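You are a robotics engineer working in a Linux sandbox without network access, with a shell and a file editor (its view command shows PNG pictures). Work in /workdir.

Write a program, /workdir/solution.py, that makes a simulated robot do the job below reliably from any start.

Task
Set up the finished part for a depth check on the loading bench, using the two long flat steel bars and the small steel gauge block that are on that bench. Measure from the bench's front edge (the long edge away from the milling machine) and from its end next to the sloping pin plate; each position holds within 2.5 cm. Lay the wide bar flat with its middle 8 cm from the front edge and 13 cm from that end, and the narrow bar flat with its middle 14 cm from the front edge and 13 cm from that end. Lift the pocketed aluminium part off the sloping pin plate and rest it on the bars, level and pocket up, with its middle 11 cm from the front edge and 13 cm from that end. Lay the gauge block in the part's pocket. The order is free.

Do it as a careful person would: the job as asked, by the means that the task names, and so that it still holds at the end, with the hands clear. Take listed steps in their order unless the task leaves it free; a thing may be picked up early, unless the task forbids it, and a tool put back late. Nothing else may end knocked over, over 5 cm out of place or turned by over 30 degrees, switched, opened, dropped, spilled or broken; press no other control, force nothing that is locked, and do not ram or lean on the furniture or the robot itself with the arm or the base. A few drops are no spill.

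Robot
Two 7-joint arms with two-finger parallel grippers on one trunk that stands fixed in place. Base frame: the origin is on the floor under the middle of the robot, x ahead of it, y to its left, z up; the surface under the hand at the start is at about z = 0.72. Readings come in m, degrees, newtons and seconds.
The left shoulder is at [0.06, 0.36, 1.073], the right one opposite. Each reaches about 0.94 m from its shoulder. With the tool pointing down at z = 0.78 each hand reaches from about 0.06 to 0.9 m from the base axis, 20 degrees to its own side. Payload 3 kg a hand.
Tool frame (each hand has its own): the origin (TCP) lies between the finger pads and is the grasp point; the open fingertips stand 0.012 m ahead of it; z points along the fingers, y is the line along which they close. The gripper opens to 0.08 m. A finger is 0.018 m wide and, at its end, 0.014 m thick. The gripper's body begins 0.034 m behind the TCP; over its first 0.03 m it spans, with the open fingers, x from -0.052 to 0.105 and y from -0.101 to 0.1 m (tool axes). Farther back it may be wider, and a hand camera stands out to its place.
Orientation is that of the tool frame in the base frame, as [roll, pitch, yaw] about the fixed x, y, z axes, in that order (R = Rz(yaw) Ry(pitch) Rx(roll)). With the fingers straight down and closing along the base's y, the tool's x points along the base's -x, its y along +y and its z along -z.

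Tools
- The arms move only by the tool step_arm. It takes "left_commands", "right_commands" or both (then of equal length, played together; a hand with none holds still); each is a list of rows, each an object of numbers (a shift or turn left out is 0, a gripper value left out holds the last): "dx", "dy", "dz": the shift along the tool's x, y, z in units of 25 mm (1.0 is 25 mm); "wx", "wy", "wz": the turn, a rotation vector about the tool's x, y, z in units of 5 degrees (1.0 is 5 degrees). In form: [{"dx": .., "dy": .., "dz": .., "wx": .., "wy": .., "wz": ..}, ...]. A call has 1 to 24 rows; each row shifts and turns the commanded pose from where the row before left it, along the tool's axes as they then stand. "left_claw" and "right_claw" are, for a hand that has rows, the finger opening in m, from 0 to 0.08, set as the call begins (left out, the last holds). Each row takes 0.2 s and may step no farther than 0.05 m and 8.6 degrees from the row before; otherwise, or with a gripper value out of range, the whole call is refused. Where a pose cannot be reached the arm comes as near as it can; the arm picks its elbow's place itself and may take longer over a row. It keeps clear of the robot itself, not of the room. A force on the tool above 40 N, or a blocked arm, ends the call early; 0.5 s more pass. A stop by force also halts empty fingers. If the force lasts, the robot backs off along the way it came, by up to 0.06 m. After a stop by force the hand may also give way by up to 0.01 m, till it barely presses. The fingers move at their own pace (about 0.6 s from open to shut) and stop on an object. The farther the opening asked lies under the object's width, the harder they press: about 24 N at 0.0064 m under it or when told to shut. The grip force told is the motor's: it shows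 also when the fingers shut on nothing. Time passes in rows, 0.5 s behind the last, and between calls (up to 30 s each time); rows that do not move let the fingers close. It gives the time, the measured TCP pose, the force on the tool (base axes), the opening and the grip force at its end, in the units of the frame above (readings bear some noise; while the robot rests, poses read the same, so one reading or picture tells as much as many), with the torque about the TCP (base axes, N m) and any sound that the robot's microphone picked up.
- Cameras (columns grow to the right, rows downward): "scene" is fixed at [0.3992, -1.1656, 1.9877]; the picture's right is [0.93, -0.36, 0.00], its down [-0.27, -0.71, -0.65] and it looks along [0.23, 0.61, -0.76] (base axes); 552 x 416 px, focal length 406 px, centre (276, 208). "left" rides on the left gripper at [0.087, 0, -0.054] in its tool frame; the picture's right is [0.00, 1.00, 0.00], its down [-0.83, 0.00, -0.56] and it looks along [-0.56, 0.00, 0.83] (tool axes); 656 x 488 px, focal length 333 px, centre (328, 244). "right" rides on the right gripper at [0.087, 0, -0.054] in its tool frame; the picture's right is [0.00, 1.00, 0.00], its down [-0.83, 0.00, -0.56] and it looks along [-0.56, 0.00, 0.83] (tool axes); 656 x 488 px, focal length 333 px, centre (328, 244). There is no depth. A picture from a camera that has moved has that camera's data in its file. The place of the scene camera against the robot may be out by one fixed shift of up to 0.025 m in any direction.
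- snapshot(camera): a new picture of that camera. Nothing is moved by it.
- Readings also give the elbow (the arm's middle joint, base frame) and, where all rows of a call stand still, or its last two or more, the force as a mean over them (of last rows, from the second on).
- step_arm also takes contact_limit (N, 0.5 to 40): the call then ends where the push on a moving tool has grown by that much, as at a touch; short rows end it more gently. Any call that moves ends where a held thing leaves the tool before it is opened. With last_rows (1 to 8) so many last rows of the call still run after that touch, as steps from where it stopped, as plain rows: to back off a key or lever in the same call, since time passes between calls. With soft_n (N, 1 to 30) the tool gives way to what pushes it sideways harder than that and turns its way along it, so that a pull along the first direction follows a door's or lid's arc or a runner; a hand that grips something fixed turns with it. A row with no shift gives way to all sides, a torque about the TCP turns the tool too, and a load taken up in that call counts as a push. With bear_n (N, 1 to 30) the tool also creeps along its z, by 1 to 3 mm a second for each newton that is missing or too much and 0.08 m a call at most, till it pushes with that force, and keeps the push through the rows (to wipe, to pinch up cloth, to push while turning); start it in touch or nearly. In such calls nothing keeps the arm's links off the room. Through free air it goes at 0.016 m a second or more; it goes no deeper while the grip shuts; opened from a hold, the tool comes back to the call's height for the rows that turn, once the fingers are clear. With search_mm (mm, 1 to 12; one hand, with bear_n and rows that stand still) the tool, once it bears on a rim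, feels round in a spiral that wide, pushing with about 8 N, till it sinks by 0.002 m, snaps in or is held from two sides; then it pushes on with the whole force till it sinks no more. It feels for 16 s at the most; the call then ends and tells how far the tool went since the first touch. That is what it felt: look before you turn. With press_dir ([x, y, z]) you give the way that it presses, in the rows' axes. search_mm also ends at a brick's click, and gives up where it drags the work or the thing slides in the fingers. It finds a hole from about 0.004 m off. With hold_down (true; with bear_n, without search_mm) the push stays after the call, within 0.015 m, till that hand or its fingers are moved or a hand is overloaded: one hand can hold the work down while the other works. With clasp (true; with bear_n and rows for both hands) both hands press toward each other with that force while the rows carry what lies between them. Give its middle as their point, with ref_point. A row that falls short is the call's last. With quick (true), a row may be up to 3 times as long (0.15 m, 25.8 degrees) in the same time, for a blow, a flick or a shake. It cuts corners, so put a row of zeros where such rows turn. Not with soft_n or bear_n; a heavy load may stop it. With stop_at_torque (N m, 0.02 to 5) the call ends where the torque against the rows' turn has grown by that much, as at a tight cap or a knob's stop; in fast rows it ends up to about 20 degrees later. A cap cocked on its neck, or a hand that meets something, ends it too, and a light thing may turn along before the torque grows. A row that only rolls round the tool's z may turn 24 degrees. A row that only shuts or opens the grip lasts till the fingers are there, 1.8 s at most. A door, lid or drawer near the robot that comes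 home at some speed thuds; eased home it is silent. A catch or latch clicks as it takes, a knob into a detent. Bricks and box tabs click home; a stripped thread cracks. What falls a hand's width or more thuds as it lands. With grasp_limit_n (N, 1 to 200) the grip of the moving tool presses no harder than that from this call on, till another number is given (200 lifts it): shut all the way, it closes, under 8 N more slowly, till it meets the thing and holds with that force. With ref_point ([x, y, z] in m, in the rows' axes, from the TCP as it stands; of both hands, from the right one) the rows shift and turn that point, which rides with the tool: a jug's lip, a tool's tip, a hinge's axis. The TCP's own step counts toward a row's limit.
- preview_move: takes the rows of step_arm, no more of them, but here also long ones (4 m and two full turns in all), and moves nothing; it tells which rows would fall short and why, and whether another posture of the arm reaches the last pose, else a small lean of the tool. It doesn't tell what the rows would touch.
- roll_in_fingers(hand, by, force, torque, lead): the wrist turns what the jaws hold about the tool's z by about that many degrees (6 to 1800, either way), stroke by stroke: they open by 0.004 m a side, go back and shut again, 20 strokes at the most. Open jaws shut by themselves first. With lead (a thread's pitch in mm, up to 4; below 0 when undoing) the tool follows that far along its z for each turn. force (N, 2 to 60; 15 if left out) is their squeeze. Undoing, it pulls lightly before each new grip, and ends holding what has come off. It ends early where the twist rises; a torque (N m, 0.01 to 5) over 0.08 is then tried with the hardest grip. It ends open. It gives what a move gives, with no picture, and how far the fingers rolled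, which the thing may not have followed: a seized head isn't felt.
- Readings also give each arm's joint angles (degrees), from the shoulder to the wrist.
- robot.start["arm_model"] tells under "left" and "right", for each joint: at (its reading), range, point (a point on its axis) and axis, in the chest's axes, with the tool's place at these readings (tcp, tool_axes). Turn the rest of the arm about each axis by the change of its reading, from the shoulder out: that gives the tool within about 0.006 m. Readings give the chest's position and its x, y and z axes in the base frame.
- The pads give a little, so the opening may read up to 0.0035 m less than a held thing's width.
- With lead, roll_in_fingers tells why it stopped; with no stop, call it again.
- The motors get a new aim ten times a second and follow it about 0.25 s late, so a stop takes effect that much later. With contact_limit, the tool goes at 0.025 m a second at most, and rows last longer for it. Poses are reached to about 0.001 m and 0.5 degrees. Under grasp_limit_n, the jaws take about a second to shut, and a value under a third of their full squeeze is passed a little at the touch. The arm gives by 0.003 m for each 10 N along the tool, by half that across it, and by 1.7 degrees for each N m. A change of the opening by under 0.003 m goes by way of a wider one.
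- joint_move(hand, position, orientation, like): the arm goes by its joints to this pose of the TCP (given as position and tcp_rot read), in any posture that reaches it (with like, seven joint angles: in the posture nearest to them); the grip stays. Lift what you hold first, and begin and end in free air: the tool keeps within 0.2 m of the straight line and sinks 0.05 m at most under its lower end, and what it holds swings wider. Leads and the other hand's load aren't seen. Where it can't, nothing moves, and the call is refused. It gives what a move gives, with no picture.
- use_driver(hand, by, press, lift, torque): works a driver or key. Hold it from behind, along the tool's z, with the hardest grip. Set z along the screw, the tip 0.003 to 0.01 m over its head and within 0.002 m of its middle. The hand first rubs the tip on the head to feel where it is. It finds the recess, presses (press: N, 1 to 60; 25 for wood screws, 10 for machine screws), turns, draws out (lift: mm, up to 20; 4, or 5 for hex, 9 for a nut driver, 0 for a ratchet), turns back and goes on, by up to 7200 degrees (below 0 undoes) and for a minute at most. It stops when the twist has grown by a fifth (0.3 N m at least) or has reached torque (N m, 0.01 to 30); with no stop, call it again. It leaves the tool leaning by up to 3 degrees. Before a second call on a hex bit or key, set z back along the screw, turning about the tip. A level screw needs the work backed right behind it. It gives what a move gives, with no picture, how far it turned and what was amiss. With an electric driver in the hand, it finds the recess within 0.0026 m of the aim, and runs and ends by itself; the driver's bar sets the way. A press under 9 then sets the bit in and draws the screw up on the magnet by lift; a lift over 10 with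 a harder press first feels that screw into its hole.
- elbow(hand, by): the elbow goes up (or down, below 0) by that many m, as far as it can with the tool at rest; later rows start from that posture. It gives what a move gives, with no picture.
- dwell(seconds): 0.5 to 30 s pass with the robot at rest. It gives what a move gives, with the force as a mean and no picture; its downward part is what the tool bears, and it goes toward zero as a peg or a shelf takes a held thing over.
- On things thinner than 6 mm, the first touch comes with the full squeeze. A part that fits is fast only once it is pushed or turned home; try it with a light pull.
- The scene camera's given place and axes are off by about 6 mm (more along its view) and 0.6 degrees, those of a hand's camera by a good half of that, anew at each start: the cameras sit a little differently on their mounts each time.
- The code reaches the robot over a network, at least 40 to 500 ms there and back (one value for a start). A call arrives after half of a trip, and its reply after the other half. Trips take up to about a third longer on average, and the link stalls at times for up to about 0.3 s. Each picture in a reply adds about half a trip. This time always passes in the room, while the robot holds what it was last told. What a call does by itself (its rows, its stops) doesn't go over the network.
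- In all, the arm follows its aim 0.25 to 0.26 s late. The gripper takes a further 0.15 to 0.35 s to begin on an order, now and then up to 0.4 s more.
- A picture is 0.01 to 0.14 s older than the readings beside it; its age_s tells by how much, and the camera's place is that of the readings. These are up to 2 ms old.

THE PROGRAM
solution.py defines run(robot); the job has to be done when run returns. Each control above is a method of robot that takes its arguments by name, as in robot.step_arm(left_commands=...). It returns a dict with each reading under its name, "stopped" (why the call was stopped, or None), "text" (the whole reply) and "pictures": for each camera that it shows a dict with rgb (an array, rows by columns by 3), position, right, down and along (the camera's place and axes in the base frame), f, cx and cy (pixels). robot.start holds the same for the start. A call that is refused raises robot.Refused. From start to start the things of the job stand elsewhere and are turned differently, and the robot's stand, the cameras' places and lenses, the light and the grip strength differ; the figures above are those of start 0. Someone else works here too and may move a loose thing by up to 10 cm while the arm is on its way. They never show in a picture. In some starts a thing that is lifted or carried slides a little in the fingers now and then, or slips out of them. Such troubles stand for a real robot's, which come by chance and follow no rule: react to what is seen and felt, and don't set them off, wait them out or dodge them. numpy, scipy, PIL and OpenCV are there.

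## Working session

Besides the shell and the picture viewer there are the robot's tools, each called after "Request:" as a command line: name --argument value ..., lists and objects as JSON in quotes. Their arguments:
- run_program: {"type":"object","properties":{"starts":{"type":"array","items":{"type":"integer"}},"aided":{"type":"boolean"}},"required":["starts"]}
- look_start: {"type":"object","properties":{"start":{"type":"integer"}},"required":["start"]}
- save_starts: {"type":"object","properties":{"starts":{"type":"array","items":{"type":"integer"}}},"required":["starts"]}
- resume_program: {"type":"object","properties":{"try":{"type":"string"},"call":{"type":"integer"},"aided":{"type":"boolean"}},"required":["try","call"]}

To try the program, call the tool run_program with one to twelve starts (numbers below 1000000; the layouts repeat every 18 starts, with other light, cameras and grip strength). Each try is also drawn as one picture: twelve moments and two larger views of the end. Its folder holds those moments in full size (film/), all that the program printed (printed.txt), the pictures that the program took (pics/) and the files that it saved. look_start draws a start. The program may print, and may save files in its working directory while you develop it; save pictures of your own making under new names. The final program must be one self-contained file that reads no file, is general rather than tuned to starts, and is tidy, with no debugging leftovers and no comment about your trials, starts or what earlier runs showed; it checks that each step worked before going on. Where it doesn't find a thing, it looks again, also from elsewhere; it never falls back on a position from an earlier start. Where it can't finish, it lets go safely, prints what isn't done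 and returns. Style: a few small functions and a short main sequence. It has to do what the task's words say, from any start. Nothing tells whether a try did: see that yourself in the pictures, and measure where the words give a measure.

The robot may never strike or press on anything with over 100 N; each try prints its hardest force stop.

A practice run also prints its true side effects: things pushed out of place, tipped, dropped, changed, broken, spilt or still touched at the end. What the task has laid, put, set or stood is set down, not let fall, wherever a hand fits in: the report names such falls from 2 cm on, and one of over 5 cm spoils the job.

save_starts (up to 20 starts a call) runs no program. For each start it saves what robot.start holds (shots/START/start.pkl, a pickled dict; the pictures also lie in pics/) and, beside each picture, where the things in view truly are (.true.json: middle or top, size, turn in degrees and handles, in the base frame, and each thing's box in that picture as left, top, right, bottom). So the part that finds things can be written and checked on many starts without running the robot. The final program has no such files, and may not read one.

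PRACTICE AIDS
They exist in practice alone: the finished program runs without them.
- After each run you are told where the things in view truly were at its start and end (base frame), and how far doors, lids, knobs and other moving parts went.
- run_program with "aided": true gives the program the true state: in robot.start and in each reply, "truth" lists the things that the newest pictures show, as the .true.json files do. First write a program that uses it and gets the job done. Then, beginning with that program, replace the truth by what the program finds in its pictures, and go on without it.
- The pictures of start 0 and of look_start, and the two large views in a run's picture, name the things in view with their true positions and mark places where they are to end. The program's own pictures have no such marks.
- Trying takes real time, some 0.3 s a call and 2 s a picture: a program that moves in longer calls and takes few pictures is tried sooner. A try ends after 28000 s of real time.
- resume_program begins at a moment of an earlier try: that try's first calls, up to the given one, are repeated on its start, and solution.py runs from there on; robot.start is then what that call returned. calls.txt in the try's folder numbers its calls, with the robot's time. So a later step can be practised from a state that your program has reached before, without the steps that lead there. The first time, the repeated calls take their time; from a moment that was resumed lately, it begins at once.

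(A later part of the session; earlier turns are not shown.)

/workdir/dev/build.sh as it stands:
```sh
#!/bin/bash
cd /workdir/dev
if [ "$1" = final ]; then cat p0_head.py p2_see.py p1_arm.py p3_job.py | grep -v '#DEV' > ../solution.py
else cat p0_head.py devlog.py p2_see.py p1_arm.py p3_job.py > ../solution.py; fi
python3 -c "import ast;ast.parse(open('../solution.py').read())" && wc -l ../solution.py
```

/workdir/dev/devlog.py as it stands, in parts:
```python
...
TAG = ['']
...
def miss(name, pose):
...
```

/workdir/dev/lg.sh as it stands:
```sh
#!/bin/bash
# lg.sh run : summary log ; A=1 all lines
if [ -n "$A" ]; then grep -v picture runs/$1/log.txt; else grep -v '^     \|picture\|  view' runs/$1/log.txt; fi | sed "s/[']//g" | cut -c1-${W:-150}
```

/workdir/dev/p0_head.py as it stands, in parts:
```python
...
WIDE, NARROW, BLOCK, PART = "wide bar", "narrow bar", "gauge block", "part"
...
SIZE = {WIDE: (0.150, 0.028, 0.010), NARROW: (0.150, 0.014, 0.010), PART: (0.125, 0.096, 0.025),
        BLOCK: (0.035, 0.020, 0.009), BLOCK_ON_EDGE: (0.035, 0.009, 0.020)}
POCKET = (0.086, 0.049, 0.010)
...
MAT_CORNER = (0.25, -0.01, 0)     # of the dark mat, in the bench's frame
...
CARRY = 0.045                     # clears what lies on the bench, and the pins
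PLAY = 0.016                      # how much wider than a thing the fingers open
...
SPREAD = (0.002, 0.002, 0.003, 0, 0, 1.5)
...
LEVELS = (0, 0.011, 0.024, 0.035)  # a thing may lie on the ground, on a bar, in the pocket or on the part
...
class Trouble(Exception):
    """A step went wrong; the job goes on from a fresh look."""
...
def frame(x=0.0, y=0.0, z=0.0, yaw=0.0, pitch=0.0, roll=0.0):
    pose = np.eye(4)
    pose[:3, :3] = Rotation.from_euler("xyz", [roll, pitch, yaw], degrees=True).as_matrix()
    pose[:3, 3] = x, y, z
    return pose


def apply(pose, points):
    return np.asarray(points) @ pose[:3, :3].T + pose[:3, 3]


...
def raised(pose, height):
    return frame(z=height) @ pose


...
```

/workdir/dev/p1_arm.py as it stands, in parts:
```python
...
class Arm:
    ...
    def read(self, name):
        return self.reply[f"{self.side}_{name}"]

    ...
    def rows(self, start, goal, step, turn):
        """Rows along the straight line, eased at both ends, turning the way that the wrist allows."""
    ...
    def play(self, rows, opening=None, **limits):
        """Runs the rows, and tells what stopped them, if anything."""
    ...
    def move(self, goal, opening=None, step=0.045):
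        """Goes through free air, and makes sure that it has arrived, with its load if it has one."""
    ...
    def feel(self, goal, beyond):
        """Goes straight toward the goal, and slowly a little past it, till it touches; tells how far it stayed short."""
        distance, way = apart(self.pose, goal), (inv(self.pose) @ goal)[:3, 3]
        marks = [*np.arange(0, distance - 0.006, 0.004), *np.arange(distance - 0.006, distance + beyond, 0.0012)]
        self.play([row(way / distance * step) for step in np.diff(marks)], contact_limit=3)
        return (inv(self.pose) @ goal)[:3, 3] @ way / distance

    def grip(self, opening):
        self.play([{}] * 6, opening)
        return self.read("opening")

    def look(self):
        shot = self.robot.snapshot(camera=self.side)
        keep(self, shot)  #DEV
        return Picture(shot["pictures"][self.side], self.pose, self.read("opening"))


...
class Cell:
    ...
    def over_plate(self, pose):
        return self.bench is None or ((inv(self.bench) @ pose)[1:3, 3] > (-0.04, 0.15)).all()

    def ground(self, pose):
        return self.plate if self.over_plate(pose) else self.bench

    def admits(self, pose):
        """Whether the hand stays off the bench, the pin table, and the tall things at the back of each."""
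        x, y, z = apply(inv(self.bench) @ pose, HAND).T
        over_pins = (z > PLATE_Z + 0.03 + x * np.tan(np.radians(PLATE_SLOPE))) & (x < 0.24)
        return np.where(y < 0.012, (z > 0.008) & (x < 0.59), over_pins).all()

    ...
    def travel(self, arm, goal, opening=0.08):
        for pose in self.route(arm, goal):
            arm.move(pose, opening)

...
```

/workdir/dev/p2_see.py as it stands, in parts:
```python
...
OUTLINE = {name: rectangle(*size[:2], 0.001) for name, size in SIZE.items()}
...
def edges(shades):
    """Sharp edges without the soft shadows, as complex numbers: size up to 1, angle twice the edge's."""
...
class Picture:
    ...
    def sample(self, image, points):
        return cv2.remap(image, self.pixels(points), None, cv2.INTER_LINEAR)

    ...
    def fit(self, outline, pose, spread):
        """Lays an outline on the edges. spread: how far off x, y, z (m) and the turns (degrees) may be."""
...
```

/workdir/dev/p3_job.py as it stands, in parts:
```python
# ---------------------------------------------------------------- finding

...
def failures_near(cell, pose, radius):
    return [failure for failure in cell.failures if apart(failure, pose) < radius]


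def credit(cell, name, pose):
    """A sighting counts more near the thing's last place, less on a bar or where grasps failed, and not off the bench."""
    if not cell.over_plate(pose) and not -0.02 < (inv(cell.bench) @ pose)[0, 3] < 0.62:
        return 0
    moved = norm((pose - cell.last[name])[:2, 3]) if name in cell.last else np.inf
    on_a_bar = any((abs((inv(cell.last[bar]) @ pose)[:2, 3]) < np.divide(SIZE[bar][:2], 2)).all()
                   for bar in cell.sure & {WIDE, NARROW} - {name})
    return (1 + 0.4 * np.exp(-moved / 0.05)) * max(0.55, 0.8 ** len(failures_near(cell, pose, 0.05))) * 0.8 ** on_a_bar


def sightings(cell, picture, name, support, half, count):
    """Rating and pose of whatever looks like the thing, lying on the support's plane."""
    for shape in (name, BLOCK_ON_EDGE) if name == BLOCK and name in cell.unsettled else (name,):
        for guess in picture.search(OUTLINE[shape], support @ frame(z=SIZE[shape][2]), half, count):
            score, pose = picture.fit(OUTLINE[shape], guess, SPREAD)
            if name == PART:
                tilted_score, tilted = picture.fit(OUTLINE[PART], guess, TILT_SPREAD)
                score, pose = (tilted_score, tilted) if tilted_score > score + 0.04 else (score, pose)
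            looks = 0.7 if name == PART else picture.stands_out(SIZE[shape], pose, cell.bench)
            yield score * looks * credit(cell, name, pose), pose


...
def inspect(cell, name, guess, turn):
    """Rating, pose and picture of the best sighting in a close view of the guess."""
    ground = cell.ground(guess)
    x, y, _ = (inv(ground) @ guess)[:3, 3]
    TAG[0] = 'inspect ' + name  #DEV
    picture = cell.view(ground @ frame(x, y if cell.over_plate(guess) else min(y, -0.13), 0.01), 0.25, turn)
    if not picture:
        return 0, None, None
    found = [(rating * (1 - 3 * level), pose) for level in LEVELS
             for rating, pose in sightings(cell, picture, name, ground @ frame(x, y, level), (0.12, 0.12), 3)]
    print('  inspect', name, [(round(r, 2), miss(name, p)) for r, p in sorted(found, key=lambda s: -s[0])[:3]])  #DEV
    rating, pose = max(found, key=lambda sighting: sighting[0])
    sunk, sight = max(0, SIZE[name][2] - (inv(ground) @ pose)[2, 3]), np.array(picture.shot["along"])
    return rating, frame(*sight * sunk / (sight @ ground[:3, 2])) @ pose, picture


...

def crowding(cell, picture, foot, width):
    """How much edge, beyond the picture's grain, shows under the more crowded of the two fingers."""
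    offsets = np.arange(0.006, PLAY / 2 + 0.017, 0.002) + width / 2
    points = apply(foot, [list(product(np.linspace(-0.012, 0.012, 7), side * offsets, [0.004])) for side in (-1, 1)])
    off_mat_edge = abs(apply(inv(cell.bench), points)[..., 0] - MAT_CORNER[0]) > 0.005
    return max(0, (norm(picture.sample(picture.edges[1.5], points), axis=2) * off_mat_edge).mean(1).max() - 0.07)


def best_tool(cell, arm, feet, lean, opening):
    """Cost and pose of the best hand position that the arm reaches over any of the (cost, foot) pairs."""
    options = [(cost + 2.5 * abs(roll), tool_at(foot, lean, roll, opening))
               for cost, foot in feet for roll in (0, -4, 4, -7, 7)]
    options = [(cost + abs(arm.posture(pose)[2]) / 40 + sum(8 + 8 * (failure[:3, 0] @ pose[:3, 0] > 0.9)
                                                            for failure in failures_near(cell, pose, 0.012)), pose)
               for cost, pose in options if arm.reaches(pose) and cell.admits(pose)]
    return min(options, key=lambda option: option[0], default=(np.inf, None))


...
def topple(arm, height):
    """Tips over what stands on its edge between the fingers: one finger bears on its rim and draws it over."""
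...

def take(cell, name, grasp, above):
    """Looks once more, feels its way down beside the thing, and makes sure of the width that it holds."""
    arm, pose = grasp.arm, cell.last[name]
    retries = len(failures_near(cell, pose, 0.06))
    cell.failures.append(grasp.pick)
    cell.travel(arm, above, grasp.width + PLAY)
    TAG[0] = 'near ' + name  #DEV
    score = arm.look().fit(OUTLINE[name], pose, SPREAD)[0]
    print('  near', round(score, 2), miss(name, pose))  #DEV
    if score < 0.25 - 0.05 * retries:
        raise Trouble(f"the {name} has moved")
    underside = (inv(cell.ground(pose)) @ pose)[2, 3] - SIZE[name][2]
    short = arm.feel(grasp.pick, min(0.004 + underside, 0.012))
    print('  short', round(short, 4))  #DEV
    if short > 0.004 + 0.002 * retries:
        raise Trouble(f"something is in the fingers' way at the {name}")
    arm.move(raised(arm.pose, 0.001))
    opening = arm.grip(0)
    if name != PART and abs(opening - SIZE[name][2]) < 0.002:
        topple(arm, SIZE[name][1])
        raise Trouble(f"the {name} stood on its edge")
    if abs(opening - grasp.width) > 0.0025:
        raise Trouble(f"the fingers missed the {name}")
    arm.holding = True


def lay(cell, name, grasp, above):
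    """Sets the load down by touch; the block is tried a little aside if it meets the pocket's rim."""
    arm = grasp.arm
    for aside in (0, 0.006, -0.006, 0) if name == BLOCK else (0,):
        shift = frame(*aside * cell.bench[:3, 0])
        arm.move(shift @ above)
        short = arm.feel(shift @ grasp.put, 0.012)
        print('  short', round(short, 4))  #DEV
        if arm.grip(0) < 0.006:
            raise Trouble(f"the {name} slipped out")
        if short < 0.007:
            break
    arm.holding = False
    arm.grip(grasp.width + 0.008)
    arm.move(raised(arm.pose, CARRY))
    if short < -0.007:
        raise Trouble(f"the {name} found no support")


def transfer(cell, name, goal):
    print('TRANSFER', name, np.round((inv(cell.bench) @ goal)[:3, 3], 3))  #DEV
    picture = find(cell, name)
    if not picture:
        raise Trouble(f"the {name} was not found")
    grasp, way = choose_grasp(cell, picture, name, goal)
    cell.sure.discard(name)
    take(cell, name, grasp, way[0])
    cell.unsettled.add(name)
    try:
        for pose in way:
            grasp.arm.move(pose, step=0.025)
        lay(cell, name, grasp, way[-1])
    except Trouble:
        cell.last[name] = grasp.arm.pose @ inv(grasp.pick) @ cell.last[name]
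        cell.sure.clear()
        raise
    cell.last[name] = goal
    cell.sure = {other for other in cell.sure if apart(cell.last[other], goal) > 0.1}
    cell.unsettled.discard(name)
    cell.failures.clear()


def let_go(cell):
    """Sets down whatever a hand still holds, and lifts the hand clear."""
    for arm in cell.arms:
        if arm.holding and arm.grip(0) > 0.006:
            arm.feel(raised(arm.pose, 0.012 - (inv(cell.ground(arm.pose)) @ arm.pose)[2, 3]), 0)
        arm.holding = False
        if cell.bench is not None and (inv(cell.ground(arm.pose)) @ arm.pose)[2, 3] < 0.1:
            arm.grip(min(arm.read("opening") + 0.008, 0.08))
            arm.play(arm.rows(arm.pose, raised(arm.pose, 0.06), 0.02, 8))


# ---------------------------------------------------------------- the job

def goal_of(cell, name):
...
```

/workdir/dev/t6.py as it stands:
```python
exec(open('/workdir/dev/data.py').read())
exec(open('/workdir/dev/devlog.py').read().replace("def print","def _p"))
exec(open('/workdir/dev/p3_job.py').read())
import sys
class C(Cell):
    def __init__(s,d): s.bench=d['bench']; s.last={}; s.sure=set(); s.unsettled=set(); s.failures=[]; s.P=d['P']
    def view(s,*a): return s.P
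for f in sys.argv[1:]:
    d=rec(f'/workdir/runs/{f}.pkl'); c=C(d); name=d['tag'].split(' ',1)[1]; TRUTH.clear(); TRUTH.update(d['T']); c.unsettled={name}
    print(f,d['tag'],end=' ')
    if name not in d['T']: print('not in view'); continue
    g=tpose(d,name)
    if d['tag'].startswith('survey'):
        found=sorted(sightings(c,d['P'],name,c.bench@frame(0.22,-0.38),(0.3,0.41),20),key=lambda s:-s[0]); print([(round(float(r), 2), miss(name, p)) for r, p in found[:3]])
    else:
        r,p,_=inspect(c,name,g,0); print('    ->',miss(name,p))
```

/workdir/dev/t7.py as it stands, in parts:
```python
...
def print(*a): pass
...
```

Request:
run_program --starts '[38,40,48,49,21,25,33,50,51,52,53,17]' --aided true

```text
start 38: the program ran to its end; ended at 323 s after 187 calls; force stops 0; side effects: none; picture: runs/014_start38/film.png
truly, at the start (base frame, m): steel parallel middle [0.806, -0.069, 0.725], turned -90.0 degrees; loading bench top top [0.96, -0.42, 0.72], turned -90.0 degrees; steel parallel middle [0.792, -0.374, 0.725], turned -90.0 degrees; milled part middle [0.466, 0.373, 0.946], turned -90.0 degrees; gauge block middle [0.722, -0.382, 0.724], turned -96.0 degrees
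truly, at the end (base frame, m): steel parallel middle [0.691, 0.05, 0.725], turned -90.0 degrees; loading bench top top [0.96, -0.42, 0.72], turned -90.0 degrees; steel parallel middle [0.751, 0.051, 0.725], turned -90.0 degrees; milled part middle [0.721, 0.059, 0.742], turned -89.0 degrees; gauge block middle [0.722, 0.063, 0.749], turned -89.0 degrees
truly, parts that move: digital scale tare button slides from 0 (shut) to 2 (open) mm: -0 at the start, -0 to -0 on the way, -0 at the end

start 40: the program ran to its end; ended at 388 s after 244 calls; force stops 0; side effects: none; picture: runs/014_start40/film.png
truly, at the start (base frame, m): steel parallel middle [0.626, -0.315, 0.725], turned -90.0 degrees; loading bench top top [0.91, -0.47, 0.72], turned -90.0 degrees; steel parallel middle [0.717, -0.2, 0.725], turned -90.0 degrees; milled part middle [0.416, 0.323, 0.946], turned -90.0 degrees; gauge block middle [0.698, -0.371, 0.724], turned -172.0 degrees
truly, at the end (base frame, m): loading bench top top [0.91, -0.47, 0.72], turned -90.0 degrees; steel parallel middle [0.701, 0.0, 0.725], turned -90.0 degrees; milled part middle [0.673, -0.001, 0.742], turned -90.0 degrees; gauge block middle [0.673, -0.002, 0.749], turned -90.0 degrees
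truly, parts that move: digital scale tare button slides from 0 (shut) to 2 (open) mm: -0 at the start, -0 to -0 on the way, -0 at the end; gauge slider slides from 0 (shut) to 90 (open) mm: 1.5 at the start, 1.5 to 1.5 on the way, 1.5 at the end
the gauge block has moved ... 
the gauge block has moved ... 
the gauge block has moved ...

start 48: the program ran to its end; ended at 2891 s after 1559 calls; force stops 1, the hardest at 40 N; side effects: none; picture: runs/014_start48/film.png
truly, at the start (base frame, m): steel parallel middle [0.641, -0.252, 0.725], turned -90.0 degrees; loading bench top top [0.86, -0.42, 0.72], turned -90.0 degrees; steel parallel middle [0.553, -0.328, 0.725], turned -90.0 degrees; milled part middle [0.366, 0.373, 0.946], turned -90.0 degrees; gauge block middle [0.71, -0.23, 0.724], turned -20.0 degrees
truly, at the end (base frame, m): steel parallel middle [0.586, -0.289, 0.725], turned -89.0 degrees; loading bench top top [0.86, -0.42, 0.72], turned -90.0 degrees; steel parallel middle [0.554, -0.329, 0.725], turned -90.0 degrees; milled part middle [0.366, 0.373, 0.946], turned -90.0 degrees; gauge block middle [0.71, -0.23, 0.724], turned -20.0 degrees
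truly, parts that move: digital scale tare button slides from 0 (shut) to 2 (open) mm: -0 at the start, -0 to -0 on the way, -0 at the end; gauge slider slides from 0 (shut) to 90 (open) mm: 1.5 at the start, 1.5 to 1.5 on the way, 1.5 at the end
the wide bar has moved ... 
something is in the fingers' way at the wide bar ... 
something is in the fingers' way at the wide bar ... 
something is in the fingers' way at the wide bar ... 
something is in the fingers' way at the wide bar ... 
the fingers missed the wide bar ... 
the fingers missed the wide bar ... 
the fingers missed the wide bar ... 
the fingers missed the wide bar ... 
the fingers missed the wide bar ... 
the fingers missed the wide bar ... 
the fingers missed the wide bar ... 
the fingers missed the wide bar ... 
the fingers missed the wide bar ... 
the fingers missed the wide bar ... 
the fingers missed the wide bar ... 
the fingers missed the wide bar ... 
the fingers missed the wide bar ... 
the fingers missed the wide bar ... 
the fingers missed the wide bar ... 
the fingers missed the wide bar ... 
the fingers missed the wide bar ... 
the fingers missed the wide bar ... 
the fingers missed the wide bar ... 
Not done: the wide bar is not in its place. ...

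start 49: the program ran to its end; ended at 386 s after 191 calls; force stops 0; side effects: none; picture: runs/014_start49/film.png
truly, at the start (base frame, m): steel parallel middle [0.603, -0.528, 0.725], turned -90.0 degrees; loading bench top top [0.81, -0.42, 0.72], turned -90.0 degrees; steel parallel middle [0.543, -0.121, 0.725], turned -90.0 degrees; milled part middle [0.316, 0.373, 0.946], turned -90.0 degrees; gauge block middle [0.873, -0.31, 0.724], turned 55.0 degrees
truly, at the end (base frame, m): steel parallel middle [0.545, 0.045, 0.725], turned -89.0 degrees; loading bench top top [0.81, -0.42, 0.72], turned -90.0 degrees; steel parallel middle [0.606, 0.043, 0.725], turned -89.0 degrees; milled part middle [0.576, 0.046, 0.742], turned -90.0 degrees; gauge block middle [0.575, 0.049, 0.749], turned 91.0 degrees
truly, parts that move: digital scale tare button slides from 0 (shut) to 2 (open) mm: -0 at the start, -0 to -0 on the way, -0 at the end; gauge slider slides from 0 (shut) to 90 (open) mm: 1.5 at the start, 1.5 to 1.5 on the way, 1.5 at the end
the narrow bar has moved ... 
the right hand lost its load ...

start 21: the program ran to its end; ended at 423 s after 173 calls; force stops 0; side effects: none; picture: runs/014_start21/film.png
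truly, at the start (base frame, m): steel parallel middle [0.595, -0.61, 0.725], turned -135.0 degrees; loading bench top top [0.523, -0.693, 0.72], turned -135.0 degrees; steel parallel middle [0.4, -0.569, 0.725], turned -135.0 degrees; milled part middle [0.735, 0.218, 0.946], turned -135.0 degrees; gauge block middle [0.771, -0.631, 0.724], turned 48.0 degrees
truly, at the end (base frame, m): steel parallel middle [0.66, -0.171, 0.725], turned -135.0 degrees; loading bench top top [0.523, -0.693, 0.72], turned -135.0 degrees; steel parallel middle [0.703, -0.214, 0.725], turned -135.0 degrees; milled part middle [0.686, -0.188, 0.742], turned 45.0 degrees; gauge block middle [0.689, -0.187, 0.749], turned 136.0 degrees
truly, parts that move: gauge slider slides from 0 (shut) to 90 (open) mm: 1.5 at the start, 1.5 to 1.5 on the way, 1.5 at the end; digital scale tare button slides from 0 (shut) to 2 (open) mm: -0 at the start, -0 to -0 on the way, -0 at the end
the right hand lost its load ...

start 25: the program ran to its end; ended at 332 s after 168 calls; force stops 0; side effects: none; picture: runs/014_start25/film.png
truly, at the start (base frame, m): steel parallel middle [0.475, -0.179, 0.725], turned -90.0 degrees; loading bench top top [0.81, -0.47, 0.72], turned -90.0 degrees; steel parallel middle [0.671, -0.415, 0.725], turned -90.0 degrees; milled part middle [0.316, 0.323, 0.946], turned -90.0 degrees; gauge block middle [0.724, -0.381, 0.724], turned -90.0 degrees
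truly, at the end (base frame, m): steel parallel middle [0.543, 0.003, 0.725], turned -90.0 degrees; loading bench top top [0.81, -0.47, 0.72], turned -90.0 degrees; steel parallel middle [0.605, 0.001, 0.725], turned -90.0 degrees; milled part middle [0.575, 0.001, 0.742], turned -90.0 degrees; gauge block middle [0.574, 0.001, 0.749], turned -90.0 degrees
truly, parts that move: digital scale tare button slides from 0 (shut) to 2 (open) mm: -0 at the start, -0 to -0 on the way, -0 at the end
the right arm stopped: stopped in row 1 (right hand): the held thing l ... s now the measured one

start 33: the program ran to its end; ended at 417 s after 222 calls; force stops 0; side effects: none; picture: runs/014_start33/film.png
truly, at the start (base frame, m): steel parallel middle [0.576, -0.412, 0.725], turned -90.0 degrees; loading bench top top [0.86, -0.32, 0.72], turned -90.0 degrees; steel parallel middle [0.688, -0.368, 0.725], turned -90.0 degrees; milled part middle [0.366, 0.473, 0.946], turned -90.0 degrees; gauge block middle [0.858, -0.267, 0.724], turned 30.0 degrees
truly, at the end (base frame, m): steel parallel middle [0.589, 0.148, 0.725], turned -90.0 degrees; loading bench top top [0.86, -0.32, 0.72], turned -90.0 degrees; milled part middle [0.62, 0.149, 0.742], turned -90.0 degrees; gauge block middle [0.618, 0.148, 0.749], turned 1.0 degrees
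truly, parts that move: digital scale tare button slides from 0 (shut) to 2 (open) mm: -0 at the start, -0 to -0 on the way, -0 at the end; gauge slider slides from 0 (shut) to 90 (open) mm: 1.5 at the start, 1.5 to 1.5 on the way, 1.5 at the end; first stand drawer slides from 0 (shut) to 340 (open) mm: 0 at the start, 0 to 0 on the way, 0 at the end; second stand drawer slides from 0 (shut) to 340 (open) mm: 0 at the start, 0 to 0 on the way, 0 at the end
the right arm stopped: stopped in row 17 (right hand): the held thing  ... s now the measured one
the narrow bar has moved ... 
the right hand lost its load ...

start 50: the program ran to its end; ended at 357 s after 210 calls; force stops 0; side effects: none; picture: runs/014_start50/film.png
truly, at the start (base frame, m): steel parallel middle [0.858, -0.285, 0.725], turned -90.0 degrees; loading bench top top [0.96, -0.42, 0.72], turned -90.0 degrees; steel parallel middle [0.726, -0.247, 0.725], turned -90.0 degrees; milled part middle [0.466, 0.373, 0.946], turned -90.0 degrees; gauge block middle [0.726, -0.097, 0.724], turned 164.0 degrees
truly, at the end (base frame, m): steel parallel middle [0.689, 0.049, 0.725], turned -91.0 degrees; loading bench top top [0.96, -0.42, 0.72], turned -90.0 degrees; milled part middle [0.72, 0.047, 0.742], turned -91.0 degrees; gauge block middle [0.719, 0.046, 0.749], turned 89.0 degrees
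truly, parts that move: digital scale tare button slides from 0 (shut) to 2 (open) mm: -0 at the start, -0 to -0 on the way, -0 at the end
the wide bar has moved ...

start 51: the program ran to its end; ended at 361 s after 160 calls; force stops 0; side effects: none; picture: runs/014_start51/film.png
truly, at the start (base frame, m): steel parallel middle [0.576, -0.412, 0.725], turned -90.0 degrees; loading bench top top [0.86, -0.32, 0.72], turned -90.0 degrees; steel parallel middle [0.688, -0.368, 0.725], turned -90.0 degrees; milled part middle [0.366, 0.473, 0.946], turned -90.0 degrees; gauge block middle [0.858, -0.267, 0.724], turned 30.0 degrees
truly, at the end (base frame, m): steel parallel middle [0.593, 0.151, 0.725], turned -91.0 degrees; loading bench top top [0.86, -0.32, 0.72], turned -90.0 degrees; milled part middle [0.622, 0.153, 0.742], turned -90.0 degrees
truly, parts that move: digital scale tare button slides from 0 (shut) to 2 (open) mm: -0 at the start, -0 to -0 on the way, -0 at the end; gauge slider slides from 0 (shut) to 90 (open) mm: 1.5 at the start, 1.5 to 1.5 on the way, 1.5 at the end; first stand drawer slides from 0 (shut) to 340 (open) mm: 0 at the start, 0 to 0 on the way, 0 at the end; second stand drawer slides from 0 (shut) to 340 (open) mm: 0 at the start, 0 to 0 on the way, 0 at the end
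the narrow bar has moved ...

start 52: the program ran to its end; ended at 263 s after 140 calls; force stops 0; side effects: none; picture: runs/014_start52/film.png
truly, at the start (base frame, m): steel parallel middle [0.703, -0.18, 0.725], turned -90.0 degrees; loading bench top top [0.91, -0.37, 0.72], turned -90.0 degrees; steel parallel middle [0.653, -0.255, 0.725], turned -90.0 degrees; milled part middle [0.416, 0.423, 0.946], turned -90.0 degrees; gauge block middle [0.752, -0.402, 0.724], turned 90.0 degrees
truly, at the end (base frame, m): steel parallel middle [0.64, 0.093, 0.725], turned -90.0 degrees; loading bench top top [0.91, -0.37, 0.72], turned -90.0 degrees; milled part middle [0.669, 0.089, 0.742], turned -91.0 degrees; gauge block middle [0.671, 0.089, 0.749], turned 90.0 degrees
truly, parts that move: digital scale tare button slides from 0 (shut) to 2 (open) mm: -0 at the start, -0 to -0 on the way, -0 at the end

start 53: the program ran to its end; ended at 484 s after 232 calls; force stops 0; side effects: none; picture: runs/014_start53/film.png
truly, at the start (base frame, m): steel parallel middle [0.601, -0.073, 0.725], turned -90.0 degrees; loading bench top top [0.86, -0.42, 0.72], turned -90.0 degrees; steel parallel middle [0.715, -0.391, 0.725], turned -90.0 degrees; milled part middle [0.366, 0.373, 0.946], turned -90.0 degrees; gauge block middle [0.914, -0.258, 0.724], turned 71.0 degrees
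truly, at the end (base frame, m): steel parallel middle [0.585, 0.051, 0.725], turned -90.0 degrees; loading bench top top [0.86, -0.42, 0.72], turned -90.0 degrees; steel parallel middle [0.645, 0.051, 0.725], turned -90.0 degrees; milled part middle [0.617, 0.05, 0.742], turned -90.0 degrees; gauge block middle [0.618, 0.053, 0.749], turned 90.0 degrees
truly, parts that move: digital scale tare button slides from 0 (shut) to 2 (open) mm: -0 at the start, -0 to -0 on the way, -0 at the end; gauge slider slides from 0 (shut) to 90 (open) mm: 1.5 at the start, 1.5 to 1.5 on the way, 1.5 at the end
the right arm stopped: stopped in row 13 (right hand): the held thing  ... s now the measured one
the part has moved ...

start 17: the program ran to its end; ended at 354 s after 195 calls; force stops 0; side effects: none; picture: runs/014_start17/film.png
truly, at the start (base frame, m): steel parallel middle [0.601, -0.073, 0.725], turned -90.0 degrees; loading bench top top [0.86, -0.42, 0.72], turned -90.0 degrees; steel parallel middle [0.715, -0.391, 0.725], turned -90.0 degrees; milled part middle [0.366, 0.373, 0.946], turned -90.0 degrees; gauge block middle [0.914, -0.258, 0.724], turned 71.0 degrees
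truly, at the end (base frame, m): steel parallel middle [0.592, 0.048, 0.725], turned -90.0 degrees; loading bench top top [0.86, -0.42, 0.72], turned -90.0 degrees; steel parallel middle [0.652, 0.049, 0.725], turned -90.0 degrees; milled part middle [0.622, 0.047, 0.742], turned -90.0 degrees; gauge block middle [0.623, 0.044, 0.749], turned 90.0 degrees
truly, parts that move: digital scale tare button slides from 0 (shut) to 2 (open) mm: -0 at the start, -0 to -0 on the way, -0 at the end; gauge slider slides from 0 (shut) to 90 (open) mm: 1.5 at the start, 1.5 to 1.5 on the way, 1.5 at the end
the right hand lost its load ... 
the right arm stopped: stopped in row 5 (right hand): the held thing l ... s now the measured one
```

```bash
cd /workdir && W=130 dev/lg.sh 014_start48 | awk '/TRANSFER/{n++} n>=1' | grep -v survey | sed -n 1,34p; grep -n -B4 -A2 -m1 'force on the tool\|hardest at' runs/014_start48/log.txt | cut -c1-200;  W=130 dev/lg.sh 014_start40 | awk '/TRANSFER gauge/{n++} n>=1' | sed -n 1,26p
```

```text
TRANSFER wide bar [ 0.08 -0.13  0.01]
  inspect wide bar [((0.6), e-4 -1 -2 y-0 t0/0), ((0.6), e-4 -1 -2 y-0 t0/0), ((0.58), e-4 -1 -2 y-0 t0/0)]
  grasp 2.4 right 0.028 [-0.     0.     0.002] [ 0. -0.  0.] [0.516, 34.326, 0.593, 6.906]
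  near 0.04 e50 36 0 y-1 t0/0
Trouble: the wide bar has moved
  inspect wide bar [((0.3), e-4 -0 -1 y-0 t0/0), ((0.25), e-4 3 7 y-1 t0/0), ((0.22), e-4 2 11 y-0 t0/0)]
TRANSFER wide bar [ 0.08 -0.13  0.01]
  inspect wide bar [((0.39), e-4 -1 -2 y-0 t0/0), ((0.3), e-5 1 3 y-0 t0/0), ((0.29), e-10 -6 16 y-0 t0/0)]
  grasp 31.3 right 0.028 [-0.04   0.     0.002] [0. 0. 0.] [0.464, 33.677, 0.617, 4.294]
  near 0.52 e-5 -1 0 y-0 t0/0
  short 0.0103
Trouble: something is in the fingers way at the wide bar
  inspect wide bar [((0.3), e-4 -1 -2 y-0 t0/0), ((0.23), e-5 1 3 y-0 t0/0), ((0.23), e-10 -7 17 y-0 t0/0)]
TRANSFER wide bar [ 0.08 -0.13  0.01]
  inspect wide bar [((0.3), e-4 -1 -2 y-0 t0/0), ((0.24), e-5 1 3 y-0 t0/0), ((0.23), e-11 -8 21 y-0 t0/0)]
  grasp 30.0 right 0.028 [-0.02   0.     0.002] [0. 0. 0.] [0.461, 35.734, 0.605, 5.575]
  near 0.52 e-5 -1 0 y-0 t0/0
  short 0.0101
Trouble: something is in the fingers way at the wide bar
  inspect wide bar [((0.26), e-4 -1 -2 y-0 t0/0), ((0.25), e-4 -1 -2 y-0 t0/0), ((0.19), e-9 -6 16 y-0 t0/0)]
  inspect wide bar [((0.25), e-4 -1 -2 y-0 t0/0), ((0.23), e-5 -3 4 y-0 t0/0), ((0.19), e-9 -6 15 y-0 t0/0)]
  inspect wide bar [((0.09), e244 -149 -1 y87 t0/0), ((0.08), e239 -44 10 y87 t0/0), ((0.06), e179 -107 22 y-1 t0/0)]
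  inspect wide bar [((0.23), e-3 -3 -0 y-0 t0/0), ((0.22), e-4 -3 0 y-0 t0/0), ((0.22), e-4 -3 0 y-0 t0/0)]
  inspect wide bar [((0.21), e-3 1 -2 y-0 t0/0), ((0.19), e-4 0 6 y-1 t0/0), ((0.16), e-30 -38 1 y0 t0/0)]
  inspect wide bar [((0.24), e-3 -3 -2 y-0 t0/0), ((0.19), e-4 -2 4 y-0 t0/0), ((0.19), e-4 -2 4 y-0 t0/0)]
TRANSFER wide bar [ 0.08 -0.13  0.01]
  inspect wide bar [((0.25), e-4 -1 -2 y-0 t0/0), ((0.19), e-9 -6 15 y-0 t0/0), ((0.19), e-9 -6 16 y-0 t0/0)]
  inspect wide bar [((0.22), e-4 -1 -2 y-0 t0/0), ((0.21), e-4 -2 1 y-0 t0/0), ((0.21), e-5 -3 3 y-0 t0/0)]
  inspect wide bar [((0.1), e438 -7 40 y88 t0/0), ((0.08), e446 -6 36 y87 t0/0), ((0.07), e451 -6 33 y87 t0/0)]
  inspect wide bar [((0.24), e-3 -2 -1 y-0 t0/0), ((0.23), e-3 -3 -1 y-0 t0/0), ((0.22), e-4 -3 1 y-0 t0/0)]
  inspect wide bar [((0.21), e-3 1 -3 y-0 t0/0), ((0.17), e-30 -38 -2 y-0 t0/0), ((0.17), e-4 4 3 y-1 t0/0)]
  inspect wide bar [((0.23), e-3 -3 -2 y-0 t0/0), ((0.22), e-3 -2 -2 y-0 t0/0), ((0.19), e-4 -5 3 y-0 t0/0)]
  grasp 32.7 right 0.028 [0.02  0.    0.002] [0. 0. 0.] [0.456, 40.08, 0.581, 8.287]
  near 0.51 e-4 -1 0 y-0 t0/0
281-  near 0.48 e-4 -1 0 y-0 t0/0
282-      389.3 r [0.5817, -0.2889, 0.7423] F [-0.6, -0.2, 0.6] o 0.0442 0.0 [-131, -43, 144, 124, 54, 30, -120] ose now lies on the row's line, as far along as the tool got 
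283-  short 0.0103
284-Trouble: something is in the fingers' way at the wide bar
285:      390.8 r [0.5818, -0.2889, 0.7422] F [0.6, -0.3, 1.7] o 0.052 0.4 [-131, -43, 144, 124, 54, 30, -120]  after the stop); the commanded pose is now the measured one ['stops so far: 1, the harde
286-      392.6 r [0.5819, -0.2888, 0.8031] F [0.7, -1.4, 0.2] o 0.0496 0.0 [-124, -36, 135, 128, 47, 34, -115]  ['stops so far: 1, the hardest at 40 N']
287-  view right 15 0 [ 0.078 -0.466  0.01 ]
TRANSFER gauge block [ 0.111 -0.131  0.034]
  inspect gauge block [((0.45), e-8 0 23 y0 t0/0), ((0.43), e-5 0 16 y-1 t0/0), ((0.43), e-9 0 27 y2 t0/0)]
  grasp 6.5 right 0.02 [0.    0.    0.003] [0. 0. 0.] [0.554, 54.233, 0.631, 104.771]
  near 0.09 e-8 0 23 y0 t0/0
Trouble: the gauge block has moved
  inspect gauge block [((0.34), e-9 1 28 y0 t0/0), ((0.33), e-9 1 30 y0 t0/0), ((0.33), e-1 -1 5 y0 t0/0)]
TRANSFER gauge block [ 0.111 -0.131  0.034]
  inspect gauge block [((0.34), e-9 1 27 y0 t0/0), ((0.32), e-9 1 29 y1 t0/0), ((0.32), e-8 1 26 y-1 t0/0)]
  grasp 15.6 right 0.02 [0.    0.    0.003] [-0. -0.  0.] [0.552, -126.021, 0.631, -75.229]
  near 0.03 e-9 1 27 y0 t0/0
Trouble: the gauge block has moved
  inspect gauge block [((0.27), e-9 1 27 y0 t0/0), ((0.27), e-2 -0 10 y-0 t0/0), ((0.27), e-8 1 25 y-0 t0/0)]
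TRANSFER gauge block [ 0.111 -0.131  0.034]
  inspect gauge block [((0.28), e-9 1 27 y-0 t0/0), ((0.27), e-8 1 25 y-1 t0/0), ((0.27), e-10 1 30 y1 t0/0)]
  grasp 30.5 right 0.02 [0.    0.    0.003] [0. 0. 0.] [0.552, 53.754, 0.631, 104.771]
  near 0.06 e-9 1 27 y-0 t0/0
Trouble: the gauge block has moved
  inspect gauge block [((0.24), e-3 0 12 y0 t0/0), ((0.24), e-3 0 11 y0 t0/0), ((0.24), e-0 -0 3 y-1 t0/0)]
  survey gauge block [((0.23), e344 9 3 y-9 t0/0), ((0.2), e-1 -2 2 y0 t0/0), ((0.12), e347 -5 1 y-8 t0/0)]
  inspect gauge block [((0.16), e349 10 3 y-8 t0/0), ((0.13), e295 5 39 y-8 t0/0), ((0.12), e299 -9 35 y-8 t0/0)]
  inspect gauge block [((0.26), e-8 1 26 y-0 t0/0), ((0.25), e-8 1 28 y0 t0/0), ((0.23), e-0 -1 3 y2 t0/0)]
  survey gauge block [((0.1), e347 -24 1 y-5 t0/0), ((0.08), e366 145 0 y72 t0/0), ((0.06), e119 217 2 y-8 t0/0)]
  inspect gauge block [((0.15), e295 -1 38 y-8 t0/0), ((0.12), e299 -15 35 y-8 t0/0), ((0.12), e299 -15 35 y-8 t0/0)]
  survey gauge block [((0.25), e-2 1 -1 y1 t0/0), ((0.18), e348 18 -1 y-10 t0/0), ((0.17), e345 16 3 y-10 t0/0)]
  inspect gauge block [((0.25), e-0 -0 4 y1 t0/0), ((0.24), e-1 0 8 y1 t0/0), ((0.22), e-3 2 15 y1 t0/0)]
  inspect gauge block [((0.14), e295 6 39 y-8 t0/0), ((0.13), e300 -8 35 y-7 t0/0), ((0.11), e348 9 4 y-7 t0/0)]
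```

```bash
cd /workdir/dev && cat > ed.py <<'E'
def sub(s,old,new):
    assert s.count(old)==1,(s.count(old),old)
    return s.replace(old,new)
def between(s,a,b,new):
    i=s.index(a); j=s.index(b,i); return s[:i]+new+s[j:]
E
python3 - <<'E'
from ed import *
s=open('p1_arm.py').read()
s=sub(s,'''    def admits(self''','''    def height(self, pose):
        return (inv(self.ground(pose)) @ pose)[2, 3]

    def admits(self''')
open('p1_arm.py','w').write(s)
s=open('p3_job.py').read()
s=between(s,'def credit','def sightings','''def covers(cell, name, pose):
    return name in cell.last and (abs((inv(cell.last[name]) @ pose)[:2, 3]) < np.divide(SIZE[name][:2], 2)).all()


def credit(cell, name, pose):
    """How much a sighting counts, by where it is: on the bench, at rest, near the thing's last place, not tried in vain."""
    if not cell.over_plate(pose) and not -0.02 < (inv(cell.bench) @ pose)[0, 3] < 0.62:
        return 0
    support = cell.height(cell.last[PART]) - POCKET[2] if name == BLOCK and covers(cell, PART, pose) else 0
    floating = max(0, abs(cell.height(pose) - SIZE[name][2] - support) - 0.005) * (12 if name == BLOCK else 3)
    moved = norm((pose - cell.last[name])[:2, 3]) if name in cell.last else np.inf
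    on_a_bar = any(covers(cell, bar, pose) for bar in cell.sure & {WIDE, NARROW} - {name})
    doubts = min(3, len(failures_near(cell, pose, 0.05))) + on_a_bar
    return (1 - floating) * (1 + 0.4 * np.exp(-moved / 0.05)) * 0.83 ** doubts


''')
s=sub(s,'''    found = [(rating * (1 - 3 * level), pose) for level in LEVELS
             for rating, pose in sightings(cell, picture, name, ground @ frame(x, y, level), (0.12, 0.12), 3)]
''','''    found = [sighting for level in LEVELS
             for sighting in sightings(cell, picture, name, ground @ frame(x, y, level), (0.12, 0.12), 3)]
''')
s=sub(s,'SIZE[name][2] - (inv(ground) @ pose)[2, 3])','SIZE[name][2] - cell.height(pose))')
s=between(s,'def crowding','def best_tool','''def clutter(cell, picture, points):
    """How much edge the picture shows at these points, leaving out the mat's own."""
    off_mat_edge = abs(apply(inv(cell.bench), points)[..., 0] - MAT_CORNER[0]) > 0.005
    return norm(picture.sample(picture.edges[1.5], points), axis=2) * off_mat_edge


def crowding(cell, picture, foot, width):
    """The clutter, beyond the picture's grain, under the more crowded of the two fingers."""
    offsets = np.arange(0.006, PLAY / 2 + 0.017, 0.002) + width / 2
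    points = apply(foot, [list(product(np.linspace(-0.012, 0.012, 7), side * offsets, [0.004])) for side in (-1, 1)])
    return max(0, clutter(cell, picture, points).mean(1).max() - 0.07)


''')
s=between(s,'def take','def lay','''def slide_clear(cell, arm, picture, name):
    """Slides the thing, with the shut fingertips on its top, toward the side where there is most room."""
    pose, half = cell.last[name], np.divide(SIZE[name], 2)
    area = np.mgrid[-1:1:40j, -1:1:40j, 0:1].T[0] * (half + (0.012, 0.028, 0))

    def cost(shift):
        x, y, _ = apply(inv(cell.bench) @ pose, shift)
        beside = (abs(area + shift) > half + 0.005).any(2)
        return (clutter(cell, picture, apply(pose, area + shift)) * beside).mean() + (x < 0.025 or y > -0.1)

    shift = min((frame(yaw=yaw)[:3, 0] * 0.035 for yaw in range(0, 360, 45)), key=cost)
    print('  slide', np.round(pose[:3, :3] @ shift, 3))  #DEV
    on_top = frame(*apply(pose, shift / 4) - apply(arm.pose, (0, 0, 0.012))) @ arm.pose
    arm.move(raised(arm.pose, CARRY))
    arm.move(raised(on_top, CARRY), 0)
    arm.feel(on_top, 0.012)
    arm.move(raised(arm.pose, -0.0015))
    arm.move(frame(*pose[:3, :3] @ shift) @ arm.pose, step=0.005)
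    arm.move(raised(arm.pose, CARRY))


def take(cell, picture, name, grasp, above):
    """Looks once more, feels its way down beside the thing, and makes sure of the width that it holds."""
    arm, pose = grasp.arm, cell.last[name]
    retries = len(failures_near(cell, pose, 0.06))
    cell.failures.append(grasp.pick)
    cell.travel(arm, above, grasp.width + PLAY)
    TAG[0] = 'near ' + name  #DEV
    score = arm.look().fit(OUTLINE[name], pose, SPREAD)[0]
    print('  near', round(score, 2), miss(name, pose))  #DEV
    if score < 0.25 - 0.07 * retries:
        raise Trouble(f"the {name} has moved")
    underside = cell.height(pose) - SIZE[name][2]
    short = arm.feel(grasp.pick, min(0.004 + underside, 0.014))
    print('  short', round(short, 4))  #DEV
    if short > 0.004 + 0.001 * retries:
        if retries and name != PART and not covers(cell, PART, pose):
            slide_clear(cell, arm, picture, name)
        raise Trouble(f"something is in the fingers' way at the {name}")
    arm.move(raised(arm.pose, 0.001))
    opening = arm.grip(0)
    if name != PART and abs(opening - SIZE[name][2]) < 0.002:
        topple(arm, SIZE[name][1])
        raise Trouble(f"the {name} stood on its edge")
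    if abs(opening - grasp.width) > 0.0025:
        raise Trouble(f"the fingers missed the {name}")
    arm.holding = True


''')
s=sub(s,'take(cell, name, grasp, way[0])','take(cell, picture, name, grasp, way[0])')
s=sub(s,'''    if short < -0.007:
        raise Trouble(f"the {name} found no support")''','''    if short < -0.007 or (short > 0.007 and name in (WIDE, NARROW)):
        raise Trouble(f"the {name} did not come to rest at its goal's height")''')
s=between(s,'def let_go','# ------------','''def let_go(cell):
    """Sets down whatever a hand still holds, and lifts the hand clear."""
    for arm in cell.arms:
        if arm.holding and arm.grip(0) > 0.006:
            arm.feel(raised(arm.pose, 0.012 - cell.height(arm.pose)), 0)
        arm.holding = False
        if arm.read("grasp_force") > 3:
            arm.grip(min(arm.read("opening") + 0.008, 0.08))
        if cell.bench is not None and cell.height(arm.pose) < 0.1:
            arm.play(arm.rows(arm.pose, raised(arm.pose, 0.06), 0.02, 8))


''')
open('p3_job.py','w').write(s)
E
./build.sh; grep 'picture.*inspect gauge' ../runs/014_start40/log.txt | head -4 | tr '\n' ' '; OMP_NUM_THREADS=1 python3 t6.py 014_start40/k010 014_start40/k020 014_start40/k022 009_start38/k010 009_start40/k035| sed 's/np.float..//g'
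```

```text
824 ../solution.py
    picture 10 inspect gauge block cpu 12     picture 21 inspect gauge block cpu 24     picture 23 inspect gauge block cpu 24     picture 24 inspect gauge block cpu 25 014_start40/k010 inspect gauge block   inspect gauge block [((0.33), 'e-0 -1 3 y-0 t0/0'), ((0.32), 'e-2 -1 8 y0 t0/0'), ((0.28), 'e-7 -3 27 y1 t0/0')]
    -> e-0 -1 3 y-0 t0/0
014_start40/k020 inspect part   inspect part [((0.36), 'e-1 -0 4 y0 t0/0'), ((0.36), 'e-1 -0 4 y0 t0/0'), ((0.36), 'e-1 -0 4 y0 t0/0')]
    -> e-1 -0 4 y0 t0/0
014_start40/k022 near gauge block   inspect gauge block [((0.5), 'e1 -4 5 y1 t0/0'), ((0.5), 'e1 -4 5 y1 t0/0'), ((0.47), 'e1 -2 2 y2 t0/0')]
    -> e1 -4 5 y1 t0/0
009_start38/k010 inspect gauge block   inspect gauge block [((0.29), 'e-3 3 10 y-2 t0/0'), ((0.25), 'e-7 3 21 y1 t0/0'), ((0.18), 'e71 73 -2 y-84 t0/0')]
    -> e-3 3 10 y-2 t0/0
009_start40/k035 inspect gauge block   inspect gauge block [((0.32), 'e0 -1 4 y-0 t0/90'), ((0.32), 'e-0 -1 6 y0 t0/90'), ((0.31), 'e-0 -1 6 y0 t0/90')]
    -> e0 -1 4 y-0 t0/90
```

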